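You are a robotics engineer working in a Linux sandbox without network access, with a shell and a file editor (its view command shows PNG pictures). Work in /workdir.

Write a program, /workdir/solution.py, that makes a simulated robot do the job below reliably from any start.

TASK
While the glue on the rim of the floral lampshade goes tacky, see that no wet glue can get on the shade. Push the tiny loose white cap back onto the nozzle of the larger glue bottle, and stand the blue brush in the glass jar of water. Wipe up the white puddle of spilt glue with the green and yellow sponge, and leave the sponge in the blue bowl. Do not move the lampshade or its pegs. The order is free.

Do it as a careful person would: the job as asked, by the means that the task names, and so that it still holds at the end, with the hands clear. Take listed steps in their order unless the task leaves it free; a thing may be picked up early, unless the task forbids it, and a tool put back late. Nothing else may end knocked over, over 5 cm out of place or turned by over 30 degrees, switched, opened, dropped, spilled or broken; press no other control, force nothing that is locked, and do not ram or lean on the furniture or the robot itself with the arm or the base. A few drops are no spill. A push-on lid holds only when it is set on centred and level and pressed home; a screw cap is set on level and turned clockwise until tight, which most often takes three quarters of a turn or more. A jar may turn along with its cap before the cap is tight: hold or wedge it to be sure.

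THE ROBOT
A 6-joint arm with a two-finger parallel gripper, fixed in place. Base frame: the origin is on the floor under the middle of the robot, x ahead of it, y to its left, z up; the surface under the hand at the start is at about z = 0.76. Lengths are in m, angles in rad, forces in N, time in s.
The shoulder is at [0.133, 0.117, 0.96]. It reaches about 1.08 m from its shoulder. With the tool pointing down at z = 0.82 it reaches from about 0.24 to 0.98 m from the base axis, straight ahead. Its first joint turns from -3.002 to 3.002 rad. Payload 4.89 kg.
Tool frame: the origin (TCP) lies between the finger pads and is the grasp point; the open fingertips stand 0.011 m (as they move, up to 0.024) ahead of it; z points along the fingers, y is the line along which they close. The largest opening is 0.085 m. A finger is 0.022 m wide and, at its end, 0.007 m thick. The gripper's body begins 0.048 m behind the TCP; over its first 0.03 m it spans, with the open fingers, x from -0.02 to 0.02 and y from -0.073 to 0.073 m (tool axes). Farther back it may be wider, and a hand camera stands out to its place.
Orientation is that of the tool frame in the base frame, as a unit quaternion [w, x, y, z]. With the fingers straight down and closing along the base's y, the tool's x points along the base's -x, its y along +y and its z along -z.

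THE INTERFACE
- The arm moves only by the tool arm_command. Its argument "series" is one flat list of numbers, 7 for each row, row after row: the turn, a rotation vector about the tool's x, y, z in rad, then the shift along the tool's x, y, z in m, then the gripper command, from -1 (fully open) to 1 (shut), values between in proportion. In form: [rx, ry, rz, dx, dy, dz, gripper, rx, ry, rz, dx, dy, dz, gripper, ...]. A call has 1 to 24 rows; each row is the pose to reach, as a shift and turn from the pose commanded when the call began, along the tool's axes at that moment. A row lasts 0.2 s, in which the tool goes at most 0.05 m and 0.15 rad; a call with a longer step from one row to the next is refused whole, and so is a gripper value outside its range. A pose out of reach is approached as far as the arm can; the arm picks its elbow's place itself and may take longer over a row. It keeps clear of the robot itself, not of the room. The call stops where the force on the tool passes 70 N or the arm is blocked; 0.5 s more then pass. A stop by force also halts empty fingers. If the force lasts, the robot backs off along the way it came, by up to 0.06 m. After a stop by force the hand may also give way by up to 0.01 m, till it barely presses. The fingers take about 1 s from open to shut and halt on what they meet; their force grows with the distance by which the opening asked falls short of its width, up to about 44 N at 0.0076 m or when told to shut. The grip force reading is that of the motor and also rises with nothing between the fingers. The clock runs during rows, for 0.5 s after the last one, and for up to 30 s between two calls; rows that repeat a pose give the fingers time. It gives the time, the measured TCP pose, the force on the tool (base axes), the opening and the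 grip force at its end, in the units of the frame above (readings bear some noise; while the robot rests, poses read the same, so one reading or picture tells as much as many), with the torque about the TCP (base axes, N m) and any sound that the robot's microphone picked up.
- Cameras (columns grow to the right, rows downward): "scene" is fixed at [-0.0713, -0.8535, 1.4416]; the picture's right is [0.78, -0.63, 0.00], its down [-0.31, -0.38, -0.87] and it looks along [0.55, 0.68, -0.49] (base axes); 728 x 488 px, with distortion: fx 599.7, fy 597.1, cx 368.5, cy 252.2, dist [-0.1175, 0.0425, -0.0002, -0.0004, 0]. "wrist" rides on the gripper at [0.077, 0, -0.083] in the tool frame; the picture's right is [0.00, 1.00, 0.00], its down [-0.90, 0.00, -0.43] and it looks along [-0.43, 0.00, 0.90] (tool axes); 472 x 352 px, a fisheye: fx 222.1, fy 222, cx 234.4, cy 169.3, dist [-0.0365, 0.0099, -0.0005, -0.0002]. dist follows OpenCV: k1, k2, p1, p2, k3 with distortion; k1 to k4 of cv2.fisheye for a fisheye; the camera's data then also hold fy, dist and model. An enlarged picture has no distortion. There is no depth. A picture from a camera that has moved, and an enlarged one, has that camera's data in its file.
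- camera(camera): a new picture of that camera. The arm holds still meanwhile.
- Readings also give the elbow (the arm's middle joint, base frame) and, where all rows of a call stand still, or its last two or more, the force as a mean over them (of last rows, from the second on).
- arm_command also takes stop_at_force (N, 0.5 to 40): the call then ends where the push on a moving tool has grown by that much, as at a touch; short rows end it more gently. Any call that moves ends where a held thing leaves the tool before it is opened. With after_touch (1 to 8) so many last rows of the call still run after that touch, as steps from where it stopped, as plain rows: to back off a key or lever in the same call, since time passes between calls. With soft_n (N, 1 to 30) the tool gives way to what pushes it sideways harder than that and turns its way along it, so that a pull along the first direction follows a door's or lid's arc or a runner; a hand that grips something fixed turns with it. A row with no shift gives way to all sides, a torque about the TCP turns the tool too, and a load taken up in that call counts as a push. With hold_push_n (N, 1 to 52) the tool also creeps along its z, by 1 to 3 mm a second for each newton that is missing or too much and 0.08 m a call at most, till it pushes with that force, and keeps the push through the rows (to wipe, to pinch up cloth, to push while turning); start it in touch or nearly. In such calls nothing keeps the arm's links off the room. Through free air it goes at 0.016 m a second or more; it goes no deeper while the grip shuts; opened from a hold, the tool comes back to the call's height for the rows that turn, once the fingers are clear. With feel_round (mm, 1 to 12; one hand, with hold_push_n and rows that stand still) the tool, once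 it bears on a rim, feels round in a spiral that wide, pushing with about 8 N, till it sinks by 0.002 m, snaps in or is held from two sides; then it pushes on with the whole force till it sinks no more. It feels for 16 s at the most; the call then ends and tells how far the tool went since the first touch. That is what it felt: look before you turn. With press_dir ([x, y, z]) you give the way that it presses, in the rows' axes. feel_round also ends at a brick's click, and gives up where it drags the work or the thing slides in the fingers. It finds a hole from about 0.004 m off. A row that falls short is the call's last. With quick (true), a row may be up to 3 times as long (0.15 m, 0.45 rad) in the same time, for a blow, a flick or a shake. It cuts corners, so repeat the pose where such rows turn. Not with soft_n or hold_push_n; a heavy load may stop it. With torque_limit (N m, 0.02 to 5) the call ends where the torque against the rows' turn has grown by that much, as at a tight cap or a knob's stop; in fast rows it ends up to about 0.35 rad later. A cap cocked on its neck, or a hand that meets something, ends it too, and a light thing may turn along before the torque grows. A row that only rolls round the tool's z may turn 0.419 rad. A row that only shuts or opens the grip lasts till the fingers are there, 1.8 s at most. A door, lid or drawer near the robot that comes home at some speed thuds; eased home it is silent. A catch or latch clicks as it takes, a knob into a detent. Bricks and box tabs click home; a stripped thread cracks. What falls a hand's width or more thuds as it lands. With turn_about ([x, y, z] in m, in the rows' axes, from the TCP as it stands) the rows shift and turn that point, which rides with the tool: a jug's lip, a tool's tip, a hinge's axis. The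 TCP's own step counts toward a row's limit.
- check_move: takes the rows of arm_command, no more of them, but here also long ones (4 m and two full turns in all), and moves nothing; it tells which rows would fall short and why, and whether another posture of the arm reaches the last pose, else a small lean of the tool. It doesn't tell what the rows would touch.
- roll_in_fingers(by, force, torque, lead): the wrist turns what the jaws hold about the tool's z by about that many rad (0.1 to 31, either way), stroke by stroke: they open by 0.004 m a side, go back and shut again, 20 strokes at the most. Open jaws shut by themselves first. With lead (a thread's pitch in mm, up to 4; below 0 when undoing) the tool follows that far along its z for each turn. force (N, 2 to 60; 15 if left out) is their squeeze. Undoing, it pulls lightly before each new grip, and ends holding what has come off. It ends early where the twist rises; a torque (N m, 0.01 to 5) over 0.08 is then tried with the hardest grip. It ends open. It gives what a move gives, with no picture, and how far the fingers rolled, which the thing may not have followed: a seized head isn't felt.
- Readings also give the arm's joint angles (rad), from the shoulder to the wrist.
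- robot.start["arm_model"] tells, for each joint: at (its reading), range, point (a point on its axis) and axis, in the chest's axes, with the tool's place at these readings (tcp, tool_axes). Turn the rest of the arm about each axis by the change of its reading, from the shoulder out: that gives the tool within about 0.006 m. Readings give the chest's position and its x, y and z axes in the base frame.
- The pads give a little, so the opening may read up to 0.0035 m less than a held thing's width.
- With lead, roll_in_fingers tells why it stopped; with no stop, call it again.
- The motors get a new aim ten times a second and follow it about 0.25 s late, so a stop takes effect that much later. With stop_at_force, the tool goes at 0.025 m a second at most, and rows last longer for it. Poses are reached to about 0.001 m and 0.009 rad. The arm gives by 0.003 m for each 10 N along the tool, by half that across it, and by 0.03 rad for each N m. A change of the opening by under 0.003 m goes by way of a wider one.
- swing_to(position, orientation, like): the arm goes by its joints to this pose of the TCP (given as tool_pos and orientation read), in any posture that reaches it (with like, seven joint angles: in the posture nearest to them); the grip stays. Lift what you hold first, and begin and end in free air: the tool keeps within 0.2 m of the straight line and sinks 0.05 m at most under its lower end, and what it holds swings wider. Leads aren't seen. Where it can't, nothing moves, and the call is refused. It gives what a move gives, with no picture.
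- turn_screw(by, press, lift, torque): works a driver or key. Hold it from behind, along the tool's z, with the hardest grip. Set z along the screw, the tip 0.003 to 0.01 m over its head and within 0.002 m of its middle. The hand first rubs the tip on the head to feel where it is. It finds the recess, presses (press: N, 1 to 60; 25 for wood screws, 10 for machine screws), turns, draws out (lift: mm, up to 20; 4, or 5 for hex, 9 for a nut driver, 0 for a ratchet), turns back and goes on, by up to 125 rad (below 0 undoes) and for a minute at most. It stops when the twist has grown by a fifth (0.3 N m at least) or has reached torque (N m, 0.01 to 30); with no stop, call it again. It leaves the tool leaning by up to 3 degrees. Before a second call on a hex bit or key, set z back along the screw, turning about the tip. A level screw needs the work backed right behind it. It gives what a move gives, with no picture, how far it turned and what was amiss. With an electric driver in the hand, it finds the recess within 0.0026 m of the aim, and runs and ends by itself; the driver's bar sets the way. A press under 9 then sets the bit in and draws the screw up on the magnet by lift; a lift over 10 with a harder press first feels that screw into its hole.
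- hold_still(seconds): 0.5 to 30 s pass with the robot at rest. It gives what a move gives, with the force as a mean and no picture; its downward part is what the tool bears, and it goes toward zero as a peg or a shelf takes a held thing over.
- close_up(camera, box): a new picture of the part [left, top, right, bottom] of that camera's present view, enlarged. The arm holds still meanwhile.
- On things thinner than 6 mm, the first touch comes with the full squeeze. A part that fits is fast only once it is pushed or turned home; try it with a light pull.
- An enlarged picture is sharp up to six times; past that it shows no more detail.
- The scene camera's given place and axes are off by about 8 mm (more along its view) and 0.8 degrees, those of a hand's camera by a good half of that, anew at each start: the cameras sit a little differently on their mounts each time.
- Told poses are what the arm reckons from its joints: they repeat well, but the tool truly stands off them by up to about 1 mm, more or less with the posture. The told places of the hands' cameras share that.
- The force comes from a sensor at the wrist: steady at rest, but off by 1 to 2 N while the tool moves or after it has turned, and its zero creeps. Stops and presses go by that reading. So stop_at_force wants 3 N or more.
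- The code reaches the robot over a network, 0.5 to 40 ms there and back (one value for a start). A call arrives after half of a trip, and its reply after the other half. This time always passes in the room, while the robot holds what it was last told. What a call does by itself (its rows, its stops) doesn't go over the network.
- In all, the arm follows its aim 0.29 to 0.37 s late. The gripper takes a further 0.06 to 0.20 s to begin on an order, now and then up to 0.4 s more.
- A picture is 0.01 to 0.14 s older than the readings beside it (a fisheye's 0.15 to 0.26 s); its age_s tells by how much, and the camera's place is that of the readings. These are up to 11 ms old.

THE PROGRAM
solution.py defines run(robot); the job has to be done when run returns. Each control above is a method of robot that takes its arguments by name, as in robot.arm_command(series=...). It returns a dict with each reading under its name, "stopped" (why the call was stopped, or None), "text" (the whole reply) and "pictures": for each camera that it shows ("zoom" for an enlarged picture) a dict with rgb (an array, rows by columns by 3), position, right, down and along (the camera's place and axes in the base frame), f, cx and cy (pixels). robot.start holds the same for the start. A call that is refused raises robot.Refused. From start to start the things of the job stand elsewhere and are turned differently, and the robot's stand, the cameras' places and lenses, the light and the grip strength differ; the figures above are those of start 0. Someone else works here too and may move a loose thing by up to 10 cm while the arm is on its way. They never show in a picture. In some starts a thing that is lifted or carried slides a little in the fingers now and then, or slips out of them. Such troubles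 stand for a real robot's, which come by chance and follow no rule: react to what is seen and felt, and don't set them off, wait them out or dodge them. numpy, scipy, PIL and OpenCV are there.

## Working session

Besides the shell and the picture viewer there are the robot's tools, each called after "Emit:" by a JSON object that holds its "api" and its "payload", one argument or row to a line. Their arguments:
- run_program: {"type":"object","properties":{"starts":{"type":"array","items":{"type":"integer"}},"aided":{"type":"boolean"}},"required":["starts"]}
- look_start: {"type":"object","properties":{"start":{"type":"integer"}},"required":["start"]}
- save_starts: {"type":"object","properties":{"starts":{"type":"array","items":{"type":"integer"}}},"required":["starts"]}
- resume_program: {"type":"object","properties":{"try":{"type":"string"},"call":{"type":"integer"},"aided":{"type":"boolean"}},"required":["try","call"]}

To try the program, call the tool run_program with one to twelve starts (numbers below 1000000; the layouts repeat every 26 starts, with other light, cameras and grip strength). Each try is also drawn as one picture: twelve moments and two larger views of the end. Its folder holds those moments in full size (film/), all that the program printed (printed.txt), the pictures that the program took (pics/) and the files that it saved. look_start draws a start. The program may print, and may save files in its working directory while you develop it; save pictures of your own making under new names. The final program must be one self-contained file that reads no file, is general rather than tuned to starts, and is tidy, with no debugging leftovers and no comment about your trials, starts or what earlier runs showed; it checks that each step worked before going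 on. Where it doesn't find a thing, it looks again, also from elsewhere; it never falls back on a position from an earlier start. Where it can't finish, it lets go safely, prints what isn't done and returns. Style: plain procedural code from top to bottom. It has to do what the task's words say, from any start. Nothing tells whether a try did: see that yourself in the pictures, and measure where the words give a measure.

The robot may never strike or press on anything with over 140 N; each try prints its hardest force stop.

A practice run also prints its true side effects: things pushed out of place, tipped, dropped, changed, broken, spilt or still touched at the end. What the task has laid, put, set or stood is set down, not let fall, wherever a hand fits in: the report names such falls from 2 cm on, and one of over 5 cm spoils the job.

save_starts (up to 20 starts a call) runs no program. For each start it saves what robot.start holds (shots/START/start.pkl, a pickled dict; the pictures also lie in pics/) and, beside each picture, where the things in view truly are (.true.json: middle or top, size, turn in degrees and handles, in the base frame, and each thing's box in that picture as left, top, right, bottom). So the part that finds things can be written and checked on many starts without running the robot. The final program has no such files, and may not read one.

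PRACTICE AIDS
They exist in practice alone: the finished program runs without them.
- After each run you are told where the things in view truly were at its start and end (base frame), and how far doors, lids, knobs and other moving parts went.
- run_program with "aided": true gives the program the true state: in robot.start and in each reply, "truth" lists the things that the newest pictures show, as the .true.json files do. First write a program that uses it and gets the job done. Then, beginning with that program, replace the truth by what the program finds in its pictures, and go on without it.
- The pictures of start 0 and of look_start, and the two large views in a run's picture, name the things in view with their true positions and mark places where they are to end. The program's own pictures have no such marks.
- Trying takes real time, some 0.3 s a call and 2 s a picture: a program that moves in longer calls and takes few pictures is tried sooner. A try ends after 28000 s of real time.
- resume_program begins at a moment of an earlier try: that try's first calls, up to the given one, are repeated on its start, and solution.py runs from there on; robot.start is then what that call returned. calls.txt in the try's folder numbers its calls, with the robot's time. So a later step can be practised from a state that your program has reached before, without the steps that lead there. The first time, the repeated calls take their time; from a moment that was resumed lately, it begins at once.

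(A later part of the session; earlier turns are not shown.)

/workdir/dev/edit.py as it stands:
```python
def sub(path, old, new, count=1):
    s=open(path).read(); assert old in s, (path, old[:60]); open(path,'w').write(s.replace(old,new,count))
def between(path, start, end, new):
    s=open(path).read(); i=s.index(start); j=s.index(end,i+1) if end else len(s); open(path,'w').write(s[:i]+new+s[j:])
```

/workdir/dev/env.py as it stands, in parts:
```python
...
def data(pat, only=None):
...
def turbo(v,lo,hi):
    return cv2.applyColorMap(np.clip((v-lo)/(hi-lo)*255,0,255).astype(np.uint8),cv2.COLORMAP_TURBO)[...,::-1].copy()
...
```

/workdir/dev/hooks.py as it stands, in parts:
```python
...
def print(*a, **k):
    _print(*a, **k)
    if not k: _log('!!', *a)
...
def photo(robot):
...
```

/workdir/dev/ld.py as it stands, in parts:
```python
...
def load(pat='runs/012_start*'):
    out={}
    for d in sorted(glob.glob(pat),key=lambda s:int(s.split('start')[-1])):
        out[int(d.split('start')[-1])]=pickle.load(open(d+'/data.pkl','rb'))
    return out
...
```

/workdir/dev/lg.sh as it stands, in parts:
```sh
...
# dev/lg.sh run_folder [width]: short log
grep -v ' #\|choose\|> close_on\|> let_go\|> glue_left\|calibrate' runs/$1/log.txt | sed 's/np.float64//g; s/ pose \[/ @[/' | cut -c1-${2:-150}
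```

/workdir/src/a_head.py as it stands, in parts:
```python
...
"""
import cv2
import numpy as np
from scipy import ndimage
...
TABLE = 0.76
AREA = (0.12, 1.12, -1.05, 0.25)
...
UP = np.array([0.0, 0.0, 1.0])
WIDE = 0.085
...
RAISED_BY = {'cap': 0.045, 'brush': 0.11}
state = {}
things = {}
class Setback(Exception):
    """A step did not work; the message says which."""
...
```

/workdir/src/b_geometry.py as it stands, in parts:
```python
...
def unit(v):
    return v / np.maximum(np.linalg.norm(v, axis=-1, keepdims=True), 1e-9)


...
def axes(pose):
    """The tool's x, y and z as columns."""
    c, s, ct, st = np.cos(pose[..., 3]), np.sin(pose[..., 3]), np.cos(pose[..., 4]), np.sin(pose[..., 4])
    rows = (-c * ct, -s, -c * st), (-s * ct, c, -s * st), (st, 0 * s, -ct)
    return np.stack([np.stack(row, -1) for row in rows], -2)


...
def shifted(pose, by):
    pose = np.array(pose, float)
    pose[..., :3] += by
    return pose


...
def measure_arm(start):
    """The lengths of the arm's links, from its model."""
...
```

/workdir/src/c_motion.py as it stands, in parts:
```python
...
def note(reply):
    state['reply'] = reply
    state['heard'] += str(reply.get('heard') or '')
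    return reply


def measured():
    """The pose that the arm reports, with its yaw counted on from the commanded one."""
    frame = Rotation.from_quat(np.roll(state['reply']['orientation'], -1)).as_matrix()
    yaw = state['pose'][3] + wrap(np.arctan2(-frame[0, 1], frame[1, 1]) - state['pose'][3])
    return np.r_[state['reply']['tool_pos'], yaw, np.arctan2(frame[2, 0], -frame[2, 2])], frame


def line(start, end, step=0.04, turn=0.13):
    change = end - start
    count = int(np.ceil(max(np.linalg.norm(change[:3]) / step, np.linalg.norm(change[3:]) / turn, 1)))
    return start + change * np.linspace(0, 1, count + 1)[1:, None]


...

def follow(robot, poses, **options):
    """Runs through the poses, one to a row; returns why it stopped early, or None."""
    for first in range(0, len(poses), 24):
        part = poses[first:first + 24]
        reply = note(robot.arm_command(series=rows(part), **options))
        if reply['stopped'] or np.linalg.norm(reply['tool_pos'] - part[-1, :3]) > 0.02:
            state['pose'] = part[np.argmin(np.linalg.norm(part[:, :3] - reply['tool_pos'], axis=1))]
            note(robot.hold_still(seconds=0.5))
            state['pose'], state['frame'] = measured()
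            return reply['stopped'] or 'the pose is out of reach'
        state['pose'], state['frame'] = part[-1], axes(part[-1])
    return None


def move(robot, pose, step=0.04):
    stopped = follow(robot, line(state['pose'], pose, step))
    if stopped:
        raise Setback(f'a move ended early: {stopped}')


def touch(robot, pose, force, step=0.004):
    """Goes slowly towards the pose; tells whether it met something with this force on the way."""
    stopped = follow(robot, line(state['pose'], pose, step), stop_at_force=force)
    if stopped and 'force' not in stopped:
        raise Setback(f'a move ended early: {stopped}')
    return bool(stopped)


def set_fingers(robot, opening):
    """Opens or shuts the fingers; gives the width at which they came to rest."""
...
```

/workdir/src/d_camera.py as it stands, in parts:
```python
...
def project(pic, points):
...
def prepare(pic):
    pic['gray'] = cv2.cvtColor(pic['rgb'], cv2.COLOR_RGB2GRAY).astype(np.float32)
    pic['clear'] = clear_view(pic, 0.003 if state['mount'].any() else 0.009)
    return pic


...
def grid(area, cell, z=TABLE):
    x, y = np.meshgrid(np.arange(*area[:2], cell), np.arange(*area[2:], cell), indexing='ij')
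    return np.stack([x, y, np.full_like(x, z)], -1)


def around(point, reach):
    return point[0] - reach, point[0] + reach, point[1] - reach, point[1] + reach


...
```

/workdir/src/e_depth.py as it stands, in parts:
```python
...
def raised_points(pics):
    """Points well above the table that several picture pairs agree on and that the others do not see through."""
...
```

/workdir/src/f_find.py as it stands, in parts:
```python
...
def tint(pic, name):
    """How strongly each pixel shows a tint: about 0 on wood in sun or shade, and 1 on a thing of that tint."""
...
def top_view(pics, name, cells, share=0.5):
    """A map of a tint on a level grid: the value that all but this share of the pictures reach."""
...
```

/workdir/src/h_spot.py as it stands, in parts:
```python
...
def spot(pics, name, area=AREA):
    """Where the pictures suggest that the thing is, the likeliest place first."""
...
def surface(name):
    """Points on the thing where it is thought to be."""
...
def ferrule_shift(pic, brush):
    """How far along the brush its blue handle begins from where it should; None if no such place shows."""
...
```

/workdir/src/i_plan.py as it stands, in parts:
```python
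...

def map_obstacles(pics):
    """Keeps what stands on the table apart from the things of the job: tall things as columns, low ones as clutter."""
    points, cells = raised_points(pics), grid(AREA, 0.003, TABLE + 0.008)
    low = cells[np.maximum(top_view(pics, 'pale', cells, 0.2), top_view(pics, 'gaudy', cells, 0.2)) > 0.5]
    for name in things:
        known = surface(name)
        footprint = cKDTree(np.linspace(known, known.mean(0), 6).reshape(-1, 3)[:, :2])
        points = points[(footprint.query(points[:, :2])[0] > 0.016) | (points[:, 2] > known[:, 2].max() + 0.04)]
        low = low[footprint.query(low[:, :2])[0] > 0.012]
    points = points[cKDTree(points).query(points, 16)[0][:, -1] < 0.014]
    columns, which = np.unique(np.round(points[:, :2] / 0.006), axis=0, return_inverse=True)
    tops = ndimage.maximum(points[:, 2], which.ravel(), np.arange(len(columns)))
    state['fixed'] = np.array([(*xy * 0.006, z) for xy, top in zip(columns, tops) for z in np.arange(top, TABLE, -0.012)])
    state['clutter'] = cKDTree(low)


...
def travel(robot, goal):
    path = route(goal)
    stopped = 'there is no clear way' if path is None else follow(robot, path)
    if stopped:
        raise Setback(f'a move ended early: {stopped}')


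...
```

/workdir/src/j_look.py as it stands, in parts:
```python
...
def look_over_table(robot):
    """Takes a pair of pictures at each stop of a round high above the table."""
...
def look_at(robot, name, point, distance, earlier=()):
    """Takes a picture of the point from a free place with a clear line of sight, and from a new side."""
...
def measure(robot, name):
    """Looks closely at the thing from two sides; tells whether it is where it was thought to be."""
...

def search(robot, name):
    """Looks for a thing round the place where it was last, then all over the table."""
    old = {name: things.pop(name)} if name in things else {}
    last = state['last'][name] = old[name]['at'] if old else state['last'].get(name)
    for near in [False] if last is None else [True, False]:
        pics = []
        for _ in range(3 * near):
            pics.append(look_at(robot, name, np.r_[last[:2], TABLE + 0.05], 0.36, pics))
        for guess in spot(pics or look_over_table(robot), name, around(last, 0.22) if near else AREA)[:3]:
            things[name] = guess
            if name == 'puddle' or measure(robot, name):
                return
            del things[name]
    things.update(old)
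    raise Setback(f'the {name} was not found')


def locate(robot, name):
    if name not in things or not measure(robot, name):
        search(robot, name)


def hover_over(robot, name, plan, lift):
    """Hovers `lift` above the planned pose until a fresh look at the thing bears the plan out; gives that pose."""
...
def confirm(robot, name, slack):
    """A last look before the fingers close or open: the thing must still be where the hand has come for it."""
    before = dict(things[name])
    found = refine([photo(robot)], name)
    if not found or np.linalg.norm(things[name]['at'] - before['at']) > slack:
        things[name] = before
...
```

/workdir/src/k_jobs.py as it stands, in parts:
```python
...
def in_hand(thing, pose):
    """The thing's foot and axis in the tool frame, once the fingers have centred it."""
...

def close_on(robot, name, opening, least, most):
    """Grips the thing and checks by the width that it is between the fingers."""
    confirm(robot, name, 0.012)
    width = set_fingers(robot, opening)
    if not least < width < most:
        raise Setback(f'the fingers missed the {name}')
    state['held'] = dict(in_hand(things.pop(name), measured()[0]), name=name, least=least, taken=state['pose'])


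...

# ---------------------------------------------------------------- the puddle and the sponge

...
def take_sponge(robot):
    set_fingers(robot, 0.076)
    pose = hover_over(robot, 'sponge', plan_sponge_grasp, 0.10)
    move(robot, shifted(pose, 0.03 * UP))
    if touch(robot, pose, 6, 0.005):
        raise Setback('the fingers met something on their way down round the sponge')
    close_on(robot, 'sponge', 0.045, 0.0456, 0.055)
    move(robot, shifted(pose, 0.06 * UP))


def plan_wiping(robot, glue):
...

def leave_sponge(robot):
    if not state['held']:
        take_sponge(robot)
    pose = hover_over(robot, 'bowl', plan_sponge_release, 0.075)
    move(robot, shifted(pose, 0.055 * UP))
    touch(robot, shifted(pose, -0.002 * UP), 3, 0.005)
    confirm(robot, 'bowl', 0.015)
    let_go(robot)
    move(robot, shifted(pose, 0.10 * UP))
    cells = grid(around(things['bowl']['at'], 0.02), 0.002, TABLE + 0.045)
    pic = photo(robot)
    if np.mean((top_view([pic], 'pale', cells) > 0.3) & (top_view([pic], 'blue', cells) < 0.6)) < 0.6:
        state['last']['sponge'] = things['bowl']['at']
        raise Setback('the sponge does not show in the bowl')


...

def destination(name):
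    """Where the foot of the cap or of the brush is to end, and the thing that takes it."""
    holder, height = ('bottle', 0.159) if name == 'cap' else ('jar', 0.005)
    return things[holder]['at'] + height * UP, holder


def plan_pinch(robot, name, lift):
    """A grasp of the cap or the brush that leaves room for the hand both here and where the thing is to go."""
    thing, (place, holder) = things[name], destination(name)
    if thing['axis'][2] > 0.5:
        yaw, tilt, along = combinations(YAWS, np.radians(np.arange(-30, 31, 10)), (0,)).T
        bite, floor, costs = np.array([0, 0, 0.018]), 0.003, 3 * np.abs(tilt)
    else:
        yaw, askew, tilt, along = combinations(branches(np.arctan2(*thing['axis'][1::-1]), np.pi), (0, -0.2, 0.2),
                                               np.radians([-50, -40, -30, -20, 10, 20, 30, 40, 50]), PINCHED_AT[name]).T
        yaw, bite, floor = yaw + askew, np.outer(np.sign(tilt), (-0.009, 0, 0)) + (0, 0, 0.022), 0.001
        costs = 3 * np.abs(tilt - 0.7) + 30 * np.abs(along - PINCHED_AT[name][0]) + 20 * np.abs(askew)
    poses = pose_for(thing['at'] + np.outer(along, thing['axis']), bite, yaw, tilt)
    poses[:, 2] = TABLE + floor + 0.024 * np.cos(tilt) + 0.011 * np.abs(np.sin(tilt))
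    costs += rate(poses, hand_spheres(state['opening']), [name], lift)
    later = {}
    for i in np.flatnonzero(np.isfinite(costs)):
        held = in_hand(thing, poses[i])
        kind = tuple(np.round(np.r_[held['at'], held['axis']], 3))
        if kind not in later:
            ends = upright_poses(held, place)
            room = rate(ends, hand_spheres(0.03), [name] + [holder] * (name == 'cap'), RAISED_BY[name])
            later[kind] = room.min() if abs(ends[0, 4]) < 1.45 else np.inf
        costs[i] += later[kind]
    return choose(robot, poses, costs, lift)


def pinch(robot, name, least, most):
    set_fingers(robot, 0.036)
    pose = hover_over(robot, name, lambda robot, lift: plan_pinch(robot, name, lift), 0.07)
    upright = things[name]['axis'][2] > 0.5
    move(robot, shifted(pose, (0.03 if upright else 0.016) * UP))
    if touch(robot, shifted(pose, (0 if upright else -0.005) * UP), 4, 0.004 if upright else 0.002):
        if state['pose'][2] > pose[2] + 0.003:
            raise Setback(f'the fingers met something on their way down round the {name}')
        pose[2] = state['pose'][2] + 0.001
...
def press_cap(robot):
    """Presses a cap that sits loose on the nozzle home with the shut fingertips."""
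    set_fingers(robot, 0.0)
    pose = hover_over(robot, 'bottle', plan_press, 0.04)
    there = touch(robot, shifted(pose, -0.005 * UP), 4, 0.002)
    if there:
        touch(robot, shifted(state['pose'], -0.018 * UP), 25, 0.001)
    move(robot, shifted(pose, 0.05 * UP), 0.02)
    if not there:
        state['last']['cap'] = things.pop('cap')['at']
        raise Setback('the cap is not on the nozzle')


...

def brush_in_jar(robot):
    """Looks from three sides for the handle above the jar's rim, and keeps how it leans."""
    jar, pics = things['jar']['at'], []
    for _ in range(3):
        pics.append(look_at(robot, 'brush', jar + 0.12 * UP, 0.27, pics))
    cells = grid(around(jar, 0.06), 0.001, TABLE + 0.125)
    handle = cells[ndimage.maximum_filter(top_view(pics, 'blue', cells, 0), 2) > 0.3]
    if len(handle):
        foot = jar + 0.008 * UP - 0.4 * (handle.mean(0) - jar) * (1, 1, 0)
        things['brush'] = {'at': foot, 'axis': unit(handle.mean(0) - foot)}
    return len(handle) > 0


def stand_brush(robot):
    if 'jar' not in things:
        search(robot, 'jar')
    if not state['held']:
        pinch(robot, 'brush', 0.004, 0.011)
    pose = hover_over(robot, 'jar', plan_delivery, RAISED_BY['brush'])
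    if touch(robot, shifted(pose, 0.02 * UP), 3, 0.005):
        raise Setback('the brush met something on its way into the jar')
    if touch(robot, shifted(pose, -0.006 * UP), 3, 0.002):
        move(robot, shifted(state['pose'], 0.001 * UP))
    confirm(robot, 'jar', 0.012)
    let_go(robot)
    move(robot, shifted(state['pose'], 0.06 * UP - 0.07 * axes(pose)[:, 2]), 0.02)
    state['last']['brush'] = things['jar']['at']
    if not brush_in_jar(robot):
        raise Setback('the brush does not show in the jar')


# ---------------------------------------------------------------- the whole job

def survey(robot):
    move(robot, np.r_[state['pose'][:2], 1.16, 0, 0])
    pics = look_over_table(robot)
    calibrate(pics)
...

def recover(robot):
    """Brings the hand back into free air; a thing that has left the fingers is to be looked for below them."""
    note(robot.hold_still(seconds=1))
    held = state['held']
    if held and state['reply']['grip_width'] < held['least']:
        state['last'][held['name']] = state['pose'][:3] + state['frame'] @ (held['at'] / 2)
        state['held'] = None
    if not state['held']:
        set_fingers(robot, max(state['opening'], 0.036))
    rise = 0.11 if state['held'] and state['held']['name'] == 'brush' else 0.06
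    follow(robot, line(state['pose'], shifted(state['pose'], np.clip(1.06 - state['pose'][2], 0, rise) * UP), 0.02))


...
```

View /workdir/runs/019_start9/film.png

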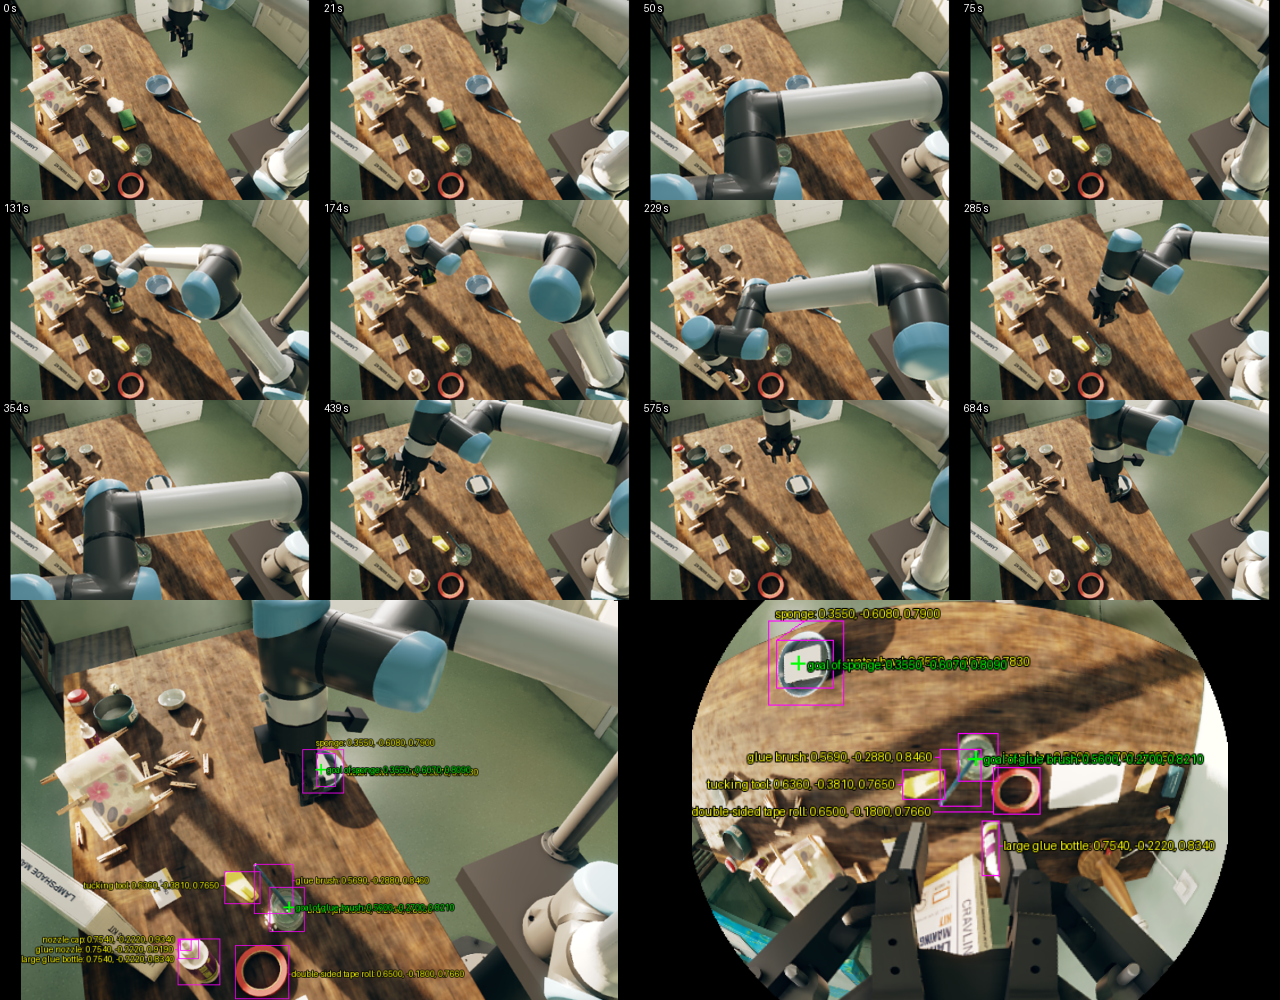

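```bash
cd /workdir; cat > dev/t16.py <<'E'
exec(open('/workdir/dev/env.py').read())
from PIL import Image
import sys
D=pickle.load(open('runs/019_start9/data.pkl','rb'))
state.update(mount=D['mount'],gain=D['gain'])
ph=[p for p in D['photos'] if 208<p['n']<235]
print([(p['n'],np.round(p['pose'],2).tolist()) for p in ph])
ph=[prepare(p) for p in ph][:4]
t=ph[-1]['truth']; print(t['glue brush'])
jar=np.r_[t['brush jar']['centre'][:2],TABLE]
ims=[]
for p in ph:
    u=project(p,jar+0.12*UP).astype(int); 
    c=np.pad(p['rgb'],((80,80),(80,80),(0,0)))[u[1]:u[1]+160,u[0]:u[0]+160]
    b=np.pad(tint(p,'blue'),80)[u[1]:u[1]+160,u[0]:u[0]+160]
    ims.append(np.vstack([cv2.resize(c,None,fx=2,fy=2),cv2.resize(turbo(b,-1,2),None,fx=2,fy=2)]))
Image.fromarray(np.hstack(ims)).save('dev/m.png')
E
python3 dev/t16.py
```

```text
[(214, [0.55, -0.25, 1.07, -1.04, -0.35]), (218, [0.59, -0.26, 1.07, -2.88, -0.34]), (223, [0.54, -0.29, 1.07, 0.78, -0.35]), (230, [0.59, -0.24, 1.09, 0.79, 0.0]), (234, [0.58, -0.3, 1.09, -1.05, 0.0])]
{'name': 'glue brush', 'centre': [0.569, -0.288, 0.846], 'size': [0.185, 0.014, 0.008], 'yaw': 123.0, 'tilt': 59, 'foot_top_z': [0.764, 0.928]}
```

View /workdir/dev/m.png

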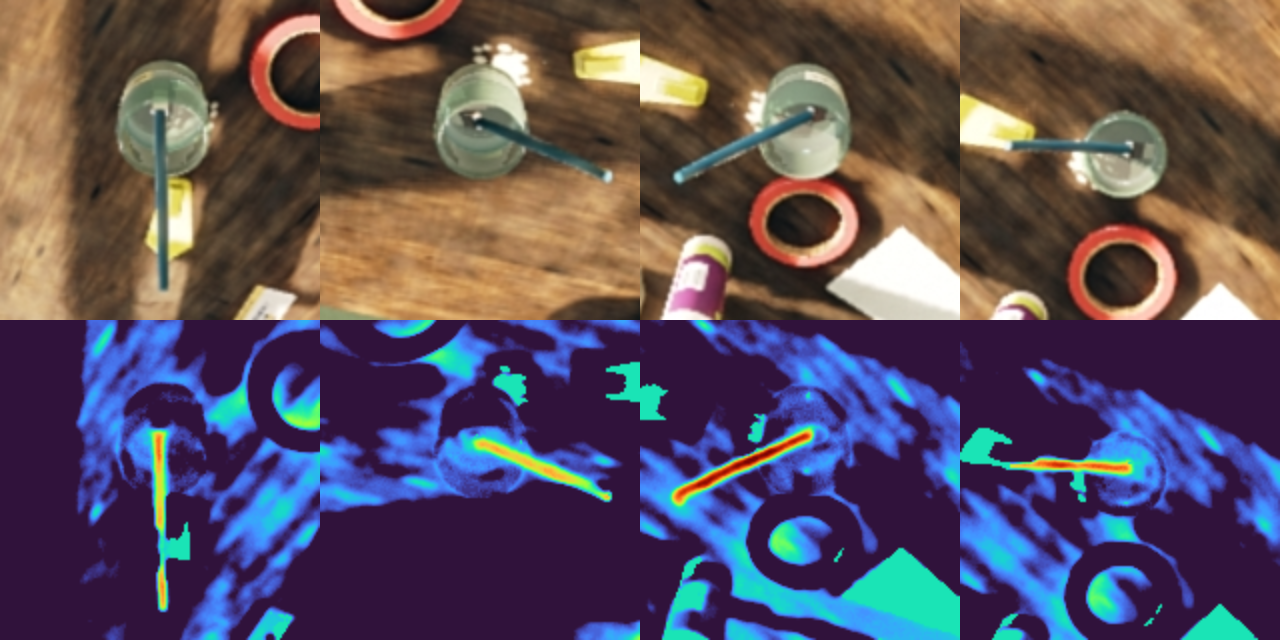

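```bash
cd /workdir; python3 - <<'E'
import pickle,json,glob
D=pickle.load(open('runs/019_start9/data.pkl','rb'))
for k,v in D['truth'].items(): print(k,v)
E
ls runs/019_start9; ls runs/019_start9/film; head -c 1500 runs/019_start9/calls.txt; ls shots/9 | head
```

```text
glue nozzle {'name': 'glue nozzle', 'centre': [0.755, -0.223, 0.919], 'size': [0.028, 0.03, 0.043], 'yaw': -150.0, 'tilt': 0, 'foot_top_z': [0.898, 0.941]}
glue brush {'name': 'glue brush', 'centre': [0.301, -0.412, 0.764], 'size': [0.185, 0.014, 0.008], 'yaw': 125.0, 'tilt': 0, 'foot_top_z': [0.759, 0.769]}
brush jar {'name': 'brush jar', 'centre': [0.56, -0.27, 0.805], 'size': [0.066, 0.066, 0.09], 'yaw': -90.0, 'tilt': 0, 'foot_top_z': [0.76, 0.85]}
sponge {'name': 'sponge', 'centre': [0.57, -0.48, 0.776], 'corners': [[0.6, -0.525, 0.763], [0.6, -0.435, 0.763], [0.54, -0.435, 0.763], [0.54, -0.525, 0.789]], 'top_z': 0.792}
water bowl {'name': 'water bowl', 'centre': [0.355, -0.607, 0.783], 'size': [0.136, 0.133, 0.046], 'yaw': -114.0, 'tilt': 0, 'foot_top_z': [0.76, 0.806]}
large glue bottle {'name': 'large glue bottle', 'centre': [0.755, -0.223, 0.834], 'size': [0.052, 0.052, 0.149], 'yaw': -150.0, 'tilt': 0, 'foot_top_z': [0.76, 0.909]}
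double-sided tape roll {'name': 'double-sided tape roll', 'centre': [0.65, -0.18, 0.766], 'size': [0.102, 0.102, 0.012], 'yaw': -90.0, 'tilt': 0, 'foot_top_z': [0.76, 0.772]}
tucking tool {'name': 'tucking tool', 'centre': [0.636, -0.381, 0.765], 'size': [0.103, 0.047, 0.011], 'yaw': -65.0, 'tilt': 0, 'foot_top_z': [0.76, 0.771]}
lining panel {'name': 'lining panel', 'centre': [0.635, 0.0, 0.76], 'size': [0.2, 0.115, 0.001], 'yaw': -86.0, 'tilt': 0, 'foot_top_z': [0.76, 0.761]}
kit box lid {'name': 'kit box lid', 'centre': [0.922, -0.389, 0.914], 'handles': [[1.011, -0.502, 0.915]], 'moves': 'turns', 'axis': [0.0, 0.0, -1.0], 'pivot': [0.827, -0.267, 0.76], 'now': 0.0, 'shut_open': [0.0, 170.0]}
light bulb {'name': 'light bulb', 'centre': [0.865, 0.1, 1.087], 'size': [0.056, 0.056, 0.103], 'yaw': -90.0, 'tilt': 0, 'foot_top_z': [1.035, 1.139]}
shade ring {'name': 'shade ring', 'centre': [0.865, 0.1, 1.03], 'size': [0.042, 0.042, 0.011], 'yaw': -90.0, 'tilt': 0, 'foot_top_z': [1.025, 1.036]}
clothes peg {'name': 'clothes peg', 'centre': [0.753, -0.628, 0.846], 'size': [0.073, 0.006, 0.009], 'yaw': 19.0, 'tilt': 11, 'foot_top_z': [0.837, 0.855]}
peg lever {'name': 'peg lever', 'centre': [0.758, -0.634, 0.847], 'moves': 'turns', 'axis': [-0.04, -0.19, -0.98], 'pivot': [0.751, -0.633, 0.847], 'now': 7.3, 'shut_open': [0.0, 15.0]}
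front fabric margin {'name': 'front fabric margin', 'centre': [0.802, -0.719, 0.86], 'corners': [[0.845, -0.811, 0.861], [0.776, -0.623, 0.86], [0.76, -0.63, 0.847], [0.829, -0.819, 0.855]], 'top_z': 0.962, 'own_corners': [[0.784, -0.645, 0.797], [0.786, -0.649, 0.794], [0.768, -0.655, 0.793], [0.767, -0.651, 0.796]], 'lies_open': 0.37}
nozzle cap {'name': 'nozzle cap', 'centre': [0.7, -0.45, 0.774], 'size': [0.015, 0.015, 0.029], 'yaw': -90.0, 'tilt': 0, 'foot_top_z': [0.76, 0.789]}
floral lampshade {'name': 'floral lampshade', 'centre': [0.865, -0.697, 0.861], 'size': [0.203, 0.203, 0.114], 'yaw': -70.0, 'tilt': 90, 'foot_top_z': [0.76, 0.963]}
lampshade kit box {'name': 'lampshade kit box', 'centre': [0.937, -0.37, 0.914], 'size': [0.298, 0.044, 0.308], 'yaw': -52.0, 'tilt': 0, 'foot_top_z': [0.76, 1.068]}
business card {'name': 'business card', 'centre': [0.805, -0.446, 0.76], 'size': [0.09, 0.055, 0.0], 'yaw': -77.0, 'tilt': 0, 'foot_top_z': [0.76, 0.76]}
crumpled backing paper {'name': 'crumpled backing paper', 'centre': [0.961, -0.1, 0.769], 'size': [0.039, 0.034, 0.018], 'yaw': -40.0, 'tilt': 0, 'foot_top_z': [0.76, 0.778]}
wooden lamp base {'name': 'wooden lamp base', 'centre': [0.865, 0.1, 0.909], 'size': [0.14, 0.14, 0.298], 'yaw': -90.0, 'tilt': 0, 'foot_top_z': [0.76, 1.058]}
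lamp switch {'name': 'lamp switch', 'centre': [0.815, 0.1, 0.796], 'moves': 'turns', 'axis': [0.0, 1.0, 0.0], 'pivot': [0.815, 0.1, 0.794], 'now': -11.0, 'shut_open': [-11.0, 11.0]}
calls.txt
data.pkl
film
film.png
log.txt
pics
printed.txt
solution.py
00_0s.png
01_21s.png
02_50s.png
03_75s.png
04_131s.png
05_174s.png
06_229s.png
07_285s.png
08_354s.png
09_439s.png
10_575s.png
11_684s.png
1 1.5 s arm_command
2 4.1 s arm_command
3 5.1 s hold_still
4 5.1 s camera
5 6.1 s arm_command
6 7.1 s hold_still
7 7.1 s camera
8 9.2 s arm_command
9 10.2 s hold_still
10 10.2 s camera
11 11.2 s arm_command
12 12.2 s hold_still
13 12.2 s camera
14 14.2 s arm_command
15 15.2 s hold_still
16 15.2 s camera
17 16.3 s arm_command
18 17.3 s hold_still
19 17.3 s camera
20 19.1 s arm_command
21 20.1 s hold_still
22 20.1 s camera
23 21.1 s arm_command
24 22.1 s hold_still
25 22.1 s camera
26 23.9 s arm_command
27 24.9 s hold_still
28 24.9 s camera
29 26.0 s arm_command
30 27.0 s hold_still
31 27.0 s camera
32 28.8 s arm_command
33 29.8 s hold_still
34 29.8 s camera
35 30.9 s arm_command
36 31.9 s hold_still
37 31.9 s camera
38 33.5 s arm_command
39 34.5 s hold_still
40 34.5 s camera
41 35.6 s arm_command
42 36.6 s hold_still
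43 36.6 s camera
44 38.0 s arm_command
45 39.0 s hold_still
46 39.0 s camera
47 40.0 s arm_command
48 41.0 s hold_still
49 41.1 s camera
50 42.5 s arm_command
51 43.5 s hold_still
52 43.5 s camera
53 44.5 s arm_command
54 45.5 s hold_still
55 45.5 s camera
56 47.2 s arm_command
57 48.2 s hold_still
58 48.2 s camera
59 49.4 s arm_command
60 50.4 s hold_still
61 50.4 s camera
62 53.8 s arm_command
63 54.8 s hold_still
64 54.8 s camera
65 55.9 s arm_command
66 56.9 s hold_still
67 56.9 s camera
68 59.7 s arm_command
69 60.7 s hold_still
70 60.7 s camera
71 61.8 s arm_command
72 62.8 s hold_still
73 62.8 s camera
74 66.0 s arm_command
75 67.0 s hold_still
76 67.0 s capics
start.pkl
```

```bash
cd /workdir; for d in runs/01[5-9]_*; do grep -H MOVED $d/log.txt | cut -c1-190 | awk '{print}' | head -8; done | sed 's#runs/##; s#/log.txt##' | head -70; grep -h "in hand" runs/019*/log.txt | awk '{$1=""; print}' | sort | cut -c1-70 | awk 'NR%3==0' | head -40
```

```text
016_start1: 116.0     MOVED sponge [0.57, -0.48, 0.776] -> [0.573, -0.48, 0.776] yaw None tilt None call 95 arm_command
016_start1: 505.7     MOVED glue brush [0.323, -0.152, 0.764] -> [0.352, -0.195, 0.764] yaw 38.0 tilt 0 call 451 arm_command
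016_start24: 254.4     MOVED large glue bottle [0.616, -0.559, 0.834] -> [0.614, -0.56, 0.836] yaw -10.0 tilt 1 call 197 arm_command
016_start4: 249.4     MOVED glue brush [0.487, -0.179, 0.764] -> [0.435, -0.195, 0.764] yaw 117.0 tilt 0 call 183 arm_command
016_start4: 250.5     MOVED glue brush [0.435, -0.195, 0.764] -> [0.431, -0.196, 0.764] yaw 119.0 tilt 0 call 184 arm_command
017_start1: 116.3     MOVED sponge [0.57, -0.48, 0.776] -> [0.573, -0.48, 0.776] yaw None tilt None call 97 arm_command
017_start4: 251.2     MOVED glue brush [0.487, -0.179, 0.764] -> [0.439, -0.203, 0.764] yaw 125.0 tilt 0 call 187 arm_command
017_start4: 252.3     MOVED glue brush [0.439, -0.203, 0.764] -> [0.41, -0.219, 0.764] yaw 136.0 tilt 0 call 188 arm_command
018_start7: 256.0     MOVED glue brush [0.32, -0.294, 0.764] -> [0.373, -0.309, 0.764] yaw 28.0 tilt 0 call 188 arm_command
018_start7: 257.1     MOVED glue brush [0.373, -0.309, 0.764] -> [0.379, -0.311, 0.764] yaw 27.0 tilt 0 call 189 arm_command
019_start13: 246.0     MOVED glue brush [0.427, -0.11, 0.764] -> [0.479, -0.09, 0.764] yaw -161.0 tilt 0 call 188 arm_command
 in hand brush off [-0.5, 0.1, -0.0] tilt 90 yaw -148.0 hand [60.0, -8
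 in hand brush off [-0.8, 0.4, -0.3] tilt 30 yaw 135.0 hand [-45.0, -2
 in hand brush off [-1.3, -0.2, -0.3] tilt 90 yaw -124.0 hand [60.0, -
 in hand brush off [-1.4, 0.4, -1.3] tilt 91 yaw 8.0 hand [15.0, -50.0
 in hand brush off [-1.7, 0.2, -1.4] tilt 90 yaw 19.0 hand [90.0, -50.
 in hand brush off [-2.0, -0.8, 0.9] tilt 30 yaw -119.0 hand [60.0, -2
 in hand cap off [-1.1, -0.3, -0.3] tilt 0 yaw -120.0 hand [-15.0, -0.
 in hand cap off [0.1, 0.5, 0.0] tilt 0 yaw -90.0 hand [15.0, 0.0] n 1
 in hand cap off [0.7, 0.0, -0.4] tilt 0 yaw -90.0 hand [-105.0, -30.0
 in hand sponge off [-1.1, 0.3, 4.9] tilt None yaw None hand [-150.0, 
 in hand sponge off [-1.5, 0.2, 4.4] tilt None yaw None hand [-150.0, 
 in hand sponge off [-2.2, 0.8, 4.7] tilt None yaw None hand [-90.0, -
 in hand sponge off [-2.5, -0.1, 5.0] tilt None yaw None hand [-90.0, 
 in hand sponge off [-2.7, 0.2, 0.8] tilt None yaw None hand [-90.0, 0
 in hand sponge off [-2.8, 1.9, 3.4] tilt None yaw None hand [-90.0, -
 in hand sponge off [-3.0, 0.4, 1.5] tilt None yaw None hand [-90.0, -
 in hand sponge off [-3.3, -0.5, 4.5] tilt None yaw None hand [-90.0, 
```

```bash
cd /workdir; for d in runs/01[789]_*; do echo -n "$d: "; awk '/> rub/{f=1} /> let_go/{if(f==1)f=2} f==1 && / #/ {for(i=1;i<=NF;i++){if($i=="w")w=$(i+1); if($i=="gf")g=$(i+1)}; if(mn==""||w<mn)mn=w; if(w>mx)mx=w; if(gn==""||g<gn)gn=g} END{print mn,mx,gn}' $d/log.txt; done; sed -n '/> close_on sponge/,/> cap_bottle/p' runs/019_start9/log.txt | cut -c1-170 | head -50
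```

```text
runs/017_start1: 0.0466 0.0474 4.4
runs/017_start10: 0.0464 0.0468 4.5
runs/017_start22: 0.0464 0.0472 4.2
runs/017_start24:   
runs/017_start25:   
runs/017_start4: 0.0463 0.0473 4.5
runs/017_start5: 0.046 0.0463 4.8
runs/017_start8: 0.0465 0.0473 4.2
runs/018_start2: 0.0464 0.0475 4.5
runs/018_start24: 0.0476 0.0484 4.6
runs/018_start25: 0.0467 0.0472 4.8
runs/018_start3: 0.0468 0.0473 4.7
runs/018_start6: 0.046 0.0468 4.7
runs/018_start7: 0.0468 0.0472 4.6
runs/019_start11: 0.0464 0.0472 4.6
runs/019_start12: 0.0469 0.0472 4.7
runs/019_start13: 0.0464 0.0468 4.8
runs/019_start14: 0.0464 0.0467 4.6
runs/019_start15: 0.0463 0.0468 5.1
runs/019_start24: 0.0473 0.0481 4.8
runs/019_start3: 0.0468 0.0473 4.5
runs/019_start9: 0.0464 0.0468 4.4
 115.7 > close_on sponge 0.045 0.0456 0.055
 115.7 > confirm sponge 0.012
 116.7 refine sponge 1 True None err [2.0, 3.0] pose [0.57, -0.48, 0.79, -1.57, 0.0] cpu 0.0
 116.7   #98 rows 1 [0.571, -0.4792, 0.7942] F [0.0, 0.0, 3.6] w 0.0468 gf 6.7  
 118.2   #99 rows 2 [0.5711, -0.479, 0.8524] F [0.6, -0.1, -0.9] w 0.0464 gf 4.6  
 119.2 > rub
 119.2 > choose 0.05
 119.2 < choose [0.596, -0.605, 0.791, -1.571, 0.0] gap  cpu 0.0
 119.2   #101 rows 4 [0.5954, -0.6054, 0.8417] F [0.1, -0.1, -0.2] w 0.0464 gf 4.4  
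 121.2   #102 rows 1 [0.596, -0.6052, 0.8187] F [0.1, -0.2, 0.1] w 0.0464 gf 5.1  
 122.0   #103 rows 9 [0.5961, -0.6056, 0.797] F [0.6, -0.6, 1.9] w 0.0468 gf 6.2 stopped in row 8: the force on the tool changed by as much as was asked; the commanded po
 125.2   #105 rows 4 [0.5959, -0.6054, 0.7936] F [0.3, -0.3, 4.8] w 0.0468 gf 7.1  
 131.1   #107 rows 24 [0.6215, -0.5866, 0.7932] F [-3.3, -0.9, 3.6] w 0.0468 gf 7.2  
 136.5   #108 rows 24 [0.5722, -0.6238, 0.7926] F [3.1, 0.1, 4.2] w 0.0468 gf 7.3  
 141.9   #109 rows 24 [0.5811, -0.5867, 0.7928] F [-3.6, -0.9, 3.6] w 0.0468 gf 6.8  
 147.4   #110 rows 24 [0.6127, -0.6236, 0.7929] F [3.2, 0.5, 3.5] w 0.0468 gf 6.9  
 152.8   #111 rows 24 [0.5866, -0.5994, 0.7928] F [1.7, -3.0, 3.8] w 0.0468 gf 6.5  
 158.2   #112 rows 24 [0.6258, -0.5973, 0.7929] F [-0.3, 2.9, 3.8] w 0.0468 gf 7.2  
 163.6   #113 rows 24 [0.574, -0.6194, 0.793] F [-0.9, -2.3, 4.3] w 0.0468 gf 6.5  
 169.1   #114 rows 6 [0.5939, -0.6069, 0.793] F [-3.2, -2.2, 3.4] w 0.0468 gf 6.4  
 170.9   #115 rows 3 [0.5951, -0.6051, 0.8502] F [0.2, -0.5, -1.5] w 0.0464 gf 5.3  
 172.1 > glue_left
 172.1 > choose 0
 172.1 < choose [0.595, -0.62, 0.976, -1.571, -0.35] gap  cpu 0.0
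 172.1   #117 rows 4 [0.5945, -0.6194, 0.9749] F [-0.5, 1.0, -1.6] w 0.0464 gf 5.3  
 174.6     in hand sponge off [-3.3, -0.5, 4.5] tilt None yaw None hand [-90.0, -20.0] n 119
 174.6 < glue_left 0 cpu 0.1
 174.6 > leave_sponge
 174.6 > choose 0.075
 174.6 < choose [0.355, -0.609, 0.796, -1.571, 0.0] gap  cpu 0.0
 174.6   #122 rows 7 [0.3548, -0.6078, 0.8698] F [-0.2, -0.1, -1.0] w 0.0464 gf 4.5  
 177.8     in hand sponge off [-3.5, -0.2, 4.4] tilt None yaw None hand [-90.0, -0.0] n 124
 177.8 refine bowl 1 True [0.91] err [0.7, 0.6] pose [0.35, -0.61, 0.87, -1.57, 0.0] cpu 0.3
 177.8 > choose 0.075
 177.8 < choose [0.356, -0.609, 0.796, -1.571, 0.0] gap  cpu 0.0
 177.8   #127 rows 1 [0.3552, -0.6068, 0.8696] F [0.1, 0.0, -0.5] w 0.0464 gf 4.8  
 178.9   #128 rows 1 [0.3555, -0.6071, 0.8501] F [-0.2, 0.0, -0.5] w 0.0464 gf 5.1  
 179.8   #129 rows 12 [0.3554, -0.6071, 0.8055] F [-0.1, 0.4, 1.3] w 0.0468 gf 5.8 stopped in row 12: the force on the tool changed by as much as was asked; the commanded
 183.7 > confirm bowl 0.015
 184.7     in hand sponge off [-3.0, 0.4, 1.5] tilt None yaw None hand [-90.0, -0.0] n 132
 184.7 refine bowl 1 True [0.9] err [0.9, 0.4] pose [0.36, -0.61, 0.81, -1.57, -0.0] cpu 0.2
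 184.7 > let_go
 184.7   #133 rows 1 [0.3556, -0.6073, 0.8046] F [0.3, 0.1, -0.2] w 0.0688 gf 0.0  
 186.3   #134 rows 3 [0.3563, -0.6081, 0.8952] F [0.2, 0.3, -0.5] w 0.0688 gf 0.1  
 188.5 > cap_bottle
```

```bash
cd /workdir; cp -r src dev/src_019; python3 - <<'E'
import sys; sys.path.insert(0,'dev')
from edit import *
sub('src/a_head.py',"import cv2\n","from contextlib import suppress\n\nimport cv2\n")
# slip check in every move
sub('src/c_motion.py','''def follow(robot, poses, **options):''','''def slipped():
    """Whether the thing that the hand took has left its fingers."""
    held, reply = state['held'], state['reply']
    return bool(held) and (reply['grip_width'] < held['least'] or reply['gripper_force'] < 2)


def follow(robot, poses, **options):''')
sub('src/c_motion.py',"if reply['stopped'] or np.linalg","if reply['stopped'] or slipped() or np.linalg")
sub('src/c_motion.py',"            return reply['stopped'] or 'the pose is out of reach'","            return 'the thing has left the fingers' if slipped() else reply['stopped'] or 'the pose is out of reach'")
# map
between('src/i_plan.py','def map_obstacles','    points = points[cKDTree(points)','''def apart_from(name, points, gap):
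    """The points that do not belong to this thing."""
    known = surface(name)
    footprint = cKDTree(np.linspace(known, known.mean(0), 6).reshape(-1, 3)[:, :2])
    return points[(footprint.query(points[:, :2])[0] > gap) | (points[:, 2] > known[:, 2].max() + 0.04)]


def map_obstacles(pics):
    """Keeps what stands on the table apart from the things of the job: tall things as columns, low ones as clutter."""
    points, cells = raised_points(pics), grid(AREA, 0.003, TABLE + 0.008)
    low = cells[np.maximum(top_view(pics, 'pale', cells, 0.2), top_view(pics, 'gaudy', cells, 0.2)) > 0.5]
    for name in things:
        points, low = apart_from(name, points, 0.016), apart_from(name, low, 0.012)
''')
between('src/j_look.py','def search','def locate','''def search(robot, name):
    """Looks for a thing round the place where it was last, then all over the table."""
    old = {name: things.pop(name)} if name in things else {}
    last = state['last'][name] = old[name]['at'] if old else state['last'].get(name)
    for near in [False] if last is None else [True, False]:
        pics = []
        with suppress(NoRoom):
            while near and len(pics) < 3:
                pics.append(look_at(robot, name, np.r_[last[:2], TABLE + 0.05], 0.36, pics))
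        for guess in spot(pics or look_over_table(robot), name, around(last, 0.22) if near else AREA)[:3]:
            things[name] = guess
            if name == 'puddle' or measure(robot, name):
                state['fixed'] = apart_from(name, state['fixed'], 0.016)
                return
            del things[name]
    things.update(old)
    raise Setback(f'the {name} was not found')


''')
between('src/k_jobs.py','def close_on','# ---------------------------------------------------------------- the puddle','''def destination(name):
    """Where the foot of the cap or of the brush is to end, and the thing that takes it."""
    holder, height = ('bottle', 0.159) if name == 'cap' else ('jar', 0.005)
    return things[holder]['at'] + height * UP, holder


def carried():
    """The foot and the axis of what the hand holds, in the base frame."""
    pose, frame = measured()
    return {'at': pose[:3] + frame @ state['held']['at'], 'axis': frame @ state['held']['axis']}


def close_on(robot, name, opening, least, most):
    """Grips the thing and checks by the width and the squeeze that it is between the fingers."""
    confirm(robot, name, 0.012)
    if not least < set_fingers(robot, opening) < most or state['reply']['gripper_force'] < 2:
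        raise Setback(f'the fingers missed the {name}')
    state['held'] = dict(in_hand(things.pop(name), measured()[0]), name=name, least=least, taken=state['pose'])


def let_go(robot):
    """Opens the fingers and remembers where the thing has left them."""
    name, place = state['held']['name'], carried()['at']
    state['held'], state['last'][name] = None, place
    if name == 'cap' and np.linalg.norm((place - things['bottle']['at'])[:2]) < 0.015:
        things['cap'] = {'at': destination('cap')[0], 'axis': UP}
    set_fingers(robot, max(state['reply']['grip_width'] + 0.022, 0.03))


def set_down(robot):
    """Lowers what the hand holds till it rests, lets it go and rises again."""
    above = state['pose']
    touch(robot, np.r_[above[:2], state['held']['taken'][2], above[3:]], 3)
    let_go(robot)
    move(robot, above, 0.02)


def put_back(robot):
    travel(robot, shifted(state['held']['taken'], 0.06 * UP))
    set_down(robot)


''')
sub('src/k_jobs.py',"close_on(robot, 'sponge', 0.045, 0.0456, 0.055)","close_on(robot, 'sponge', 0.045, 0.04, 0.055)")
between('src/k_jobs.py','def leave_sponge','def plan_pinch','''def sponge_in_bowl(robot):
    """The sponge is green or, once soaked, pale; either way it hides the blue of the bowl's bottom."""
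    bowl = things['bowl']['at']
    pics = [look_at(robot, 'bowl', bowl + 0.045 * UP, 0.22)]
    pale, green, blue = (top_view(pics, colour, grid(around(bowl, 0.02), 0.002, TABLE + 0.045))
                         for colour in ('pale', 'green', 'blue'))
    return np.mean((np.maximum(pale, green) > 0.3) & (blue < 0.6)) > 0.6


def leave_sponge(robot):
    if 'bowl' not in things:
        search(robot, 'bowl')
    if not state['held']:
        if 'sponge' not in things and sponge_in_bowl(robot):
            return
        take_sponge(robot)
    pose = hover_over(robot, 'bowl', plan_sponge_release, 0.075)
    move(robot, shifted(pose, 0.055 * UP))
    touch(robot, shifted(pose, -0.002 * UP), 3, 0.005)
    confirm(robot, 'bowl', 0.015)
    let_go(robot)
    move(robot, shifted(pose, 0.10 * UP))
    if not sponge_in_bowl(robot):
        raise Setback('the sponge does not show in the bowl')


# ---------------------------------------------------------------- the cap and the brush

''')
sub('src/k_jobs.py','''    move(robot, shifted(pose, 0.06 * UP))
    things['cap'] = {'at': destination('cap')[0], 'axis': UP}
''','''    move(robot, shifted(pose, 0.06 * UP))
''')
sub('src/k_jobs.py',"        state['last']['cap'] = things.pop('cap')['at']\n","        del things['cap']\n")
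between('src/k_jobs.py','def brush_in_jar','# ---------------------------------------------------------------- the whole job','''def brush_in_jar(robot):
    """Looks from three sides for the handle above the jar's rim, and keeps how it leans."""
    jar, pics = things['jar']['at'], []
    for _ in range(3):
        pics.append(look_at(robot, 'brush', jar + 0.12 * UP, 0.27, pics))
    levels = [grid(around(jar, 0.07), 0.001, TABLE + height) for height in np.arange(0.105, 0.16, 0.01)]
    crossings = [cells[top_view(pics, 'blue', cells, 0) > 0.3] for cells in levels]
    handle = [points.mean(0) for points in crossings if len(points)]
    if len(handle) > 1:
        foot = jar + 0.008 * UP - 0.4 * (handle[0] - jar) * (1, 1, 0)
        things['brush'] = {'at': foot, 'axis': unit(handle[-1] - foot)}
    return len(handle) > 1


def stand_brush(robot):
    if 'jar' not in things:
        search(robot, 'jar')
    if not state['held']:
        if 'brush' not in things and brush_in_jar(robot):
            return
        pinch(robot, 'brush', 0.004, 0.011)
    pose = hover_over(robot, 'jar', plan_delivery, RAISED_BY['brush'])
    if not -0.012 < (ferrule_shift(photo(robot), carried()) or 0) < 0.006:
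        raise Setback('the brush has slid in the fingers')
    if touch(robot, shifted(pose, 0.02 * UP), 3, 0.005):
        raise Setback('the brush met something on its way into the jar')
    if touch(robot, shifted(pose, -0.006 * UP), 3, 0.002):
        move(robot, shifted(state['pose'], 0.001 * UP))
    confirm(robot, 'jar', 0.012)
    let_go(robot)
    move(robot, shifted(state['pose'], 0.06 * UP - 0.07 * axes(pose)[:, 2]), 0.02)
    if not brush_in_jar(robot):
        raise Setback('the brush does not show in the jar')


''')
between('src/k_jobs.py','def recover',None,'''def withdraw(robot):
    travel(robot, np.array([0.5, -0.3, 1.16, 0, 0]))


def recover(robot):
    """Brings the hand back into free air after a setback."""
    note(robot.hold_still(seconds=1))
    if slipped():
        let_go(robot)
    elif not state['held']:
        set_fingers(robot, max(state['opening'], 0.036))
    rise = 0.11 if state['held'] and state['held']['name'] == 'brush' else 0.06
    follow(robot, line(state['pose'], shifted(state['pose'], np.clip(1.06 - state['pose'][2], 0, rise) * UP), 0.02))


def works(robot, step):
    try:
        step(robot)
        return True
    except (Setback, robot.Refused) as setback:
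        print(f'Setback: {setback}')
        recover(robot)
        return False


def free_hand(robot):
    for step in (put_back, put_back, set_down):
        if state['held']:
            works(robot, step)


def attempt(robot, step):
    """Tries a step until it works. A cap or a brush that has failed twice in one grasp is set down and taken anew."""
    for _ in range(6):
        held = state['held']
        if works(robot, step):
            return True
        if held and held is state['held'] and held['name'] != 'sponge':
            free_hand(robot)
    return False


def run(robot):
    state.update(arm=measure_arm(robot.start), reply=robot.start, pose=np.zeros(5), opening=WIDE, heard='',
                 mount=np.zeros(6), held=None, last={})
    state['pose'], state['frame'] = measured()
    jobs = {wipe_puddle: 'wiping up the puddle', leave_sponge: 'leaving the sponge in the bowl',
            cap_bottle: 'capping the bottle', stand_brush: 'standing the brush in the jar'}
    if attempt(robot, survey):
        for step in list(jobs):
            if attempt(robot, step):
                del jobs[step]
            if step is not wipe_puddle:
                free_hand(robot)
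        works(robot, withdraw)
    print('Not done: ' + ', '.join(jobs.values()) if jobs else 'All done.')
''')
E
cat dev/t15.py
```

```text
__name__='x'; exec(open('dev/bench.py').read())
out=[]
for s,zooms,b,c,near,t in records('runs/01[78]_start*','brush'):
    if not near: continue
    ax=heading(np.arctan2(*b['axis'][1::-1])); r=[]
    for d in (0,0.02,-0.02):
        things['brush']=dict(b,at=b['at']+d*ax); ok=refine(zooms,'brush'); th=things['brush']
        r.append('%.0f'%(1000*(th['at']+0.0925*th['axis']-c)@ax) if ok else 'x')
    out.append('/'.join(r))
print('along err',*out)
out=[]
for s,D in data('runs/01[78]_start*'):
    state['gain']=D['gain']; r=[]
    for p in [p for p in D['photos'] if p['held'] and p['held']['name']=='brush'][:2]:
        F=axes(p['pose']); h=p['held']; v=ferrule_shift(prepare(p),{'at':p['pose'][:3]+F@h['at'],'axis':F@h['axis']}); r.append('x' if v is None else '%.0f'%(v*1000))
    out.append('%d:%s'%(s,'/'.join(r)))
print('in hand',*out)
```

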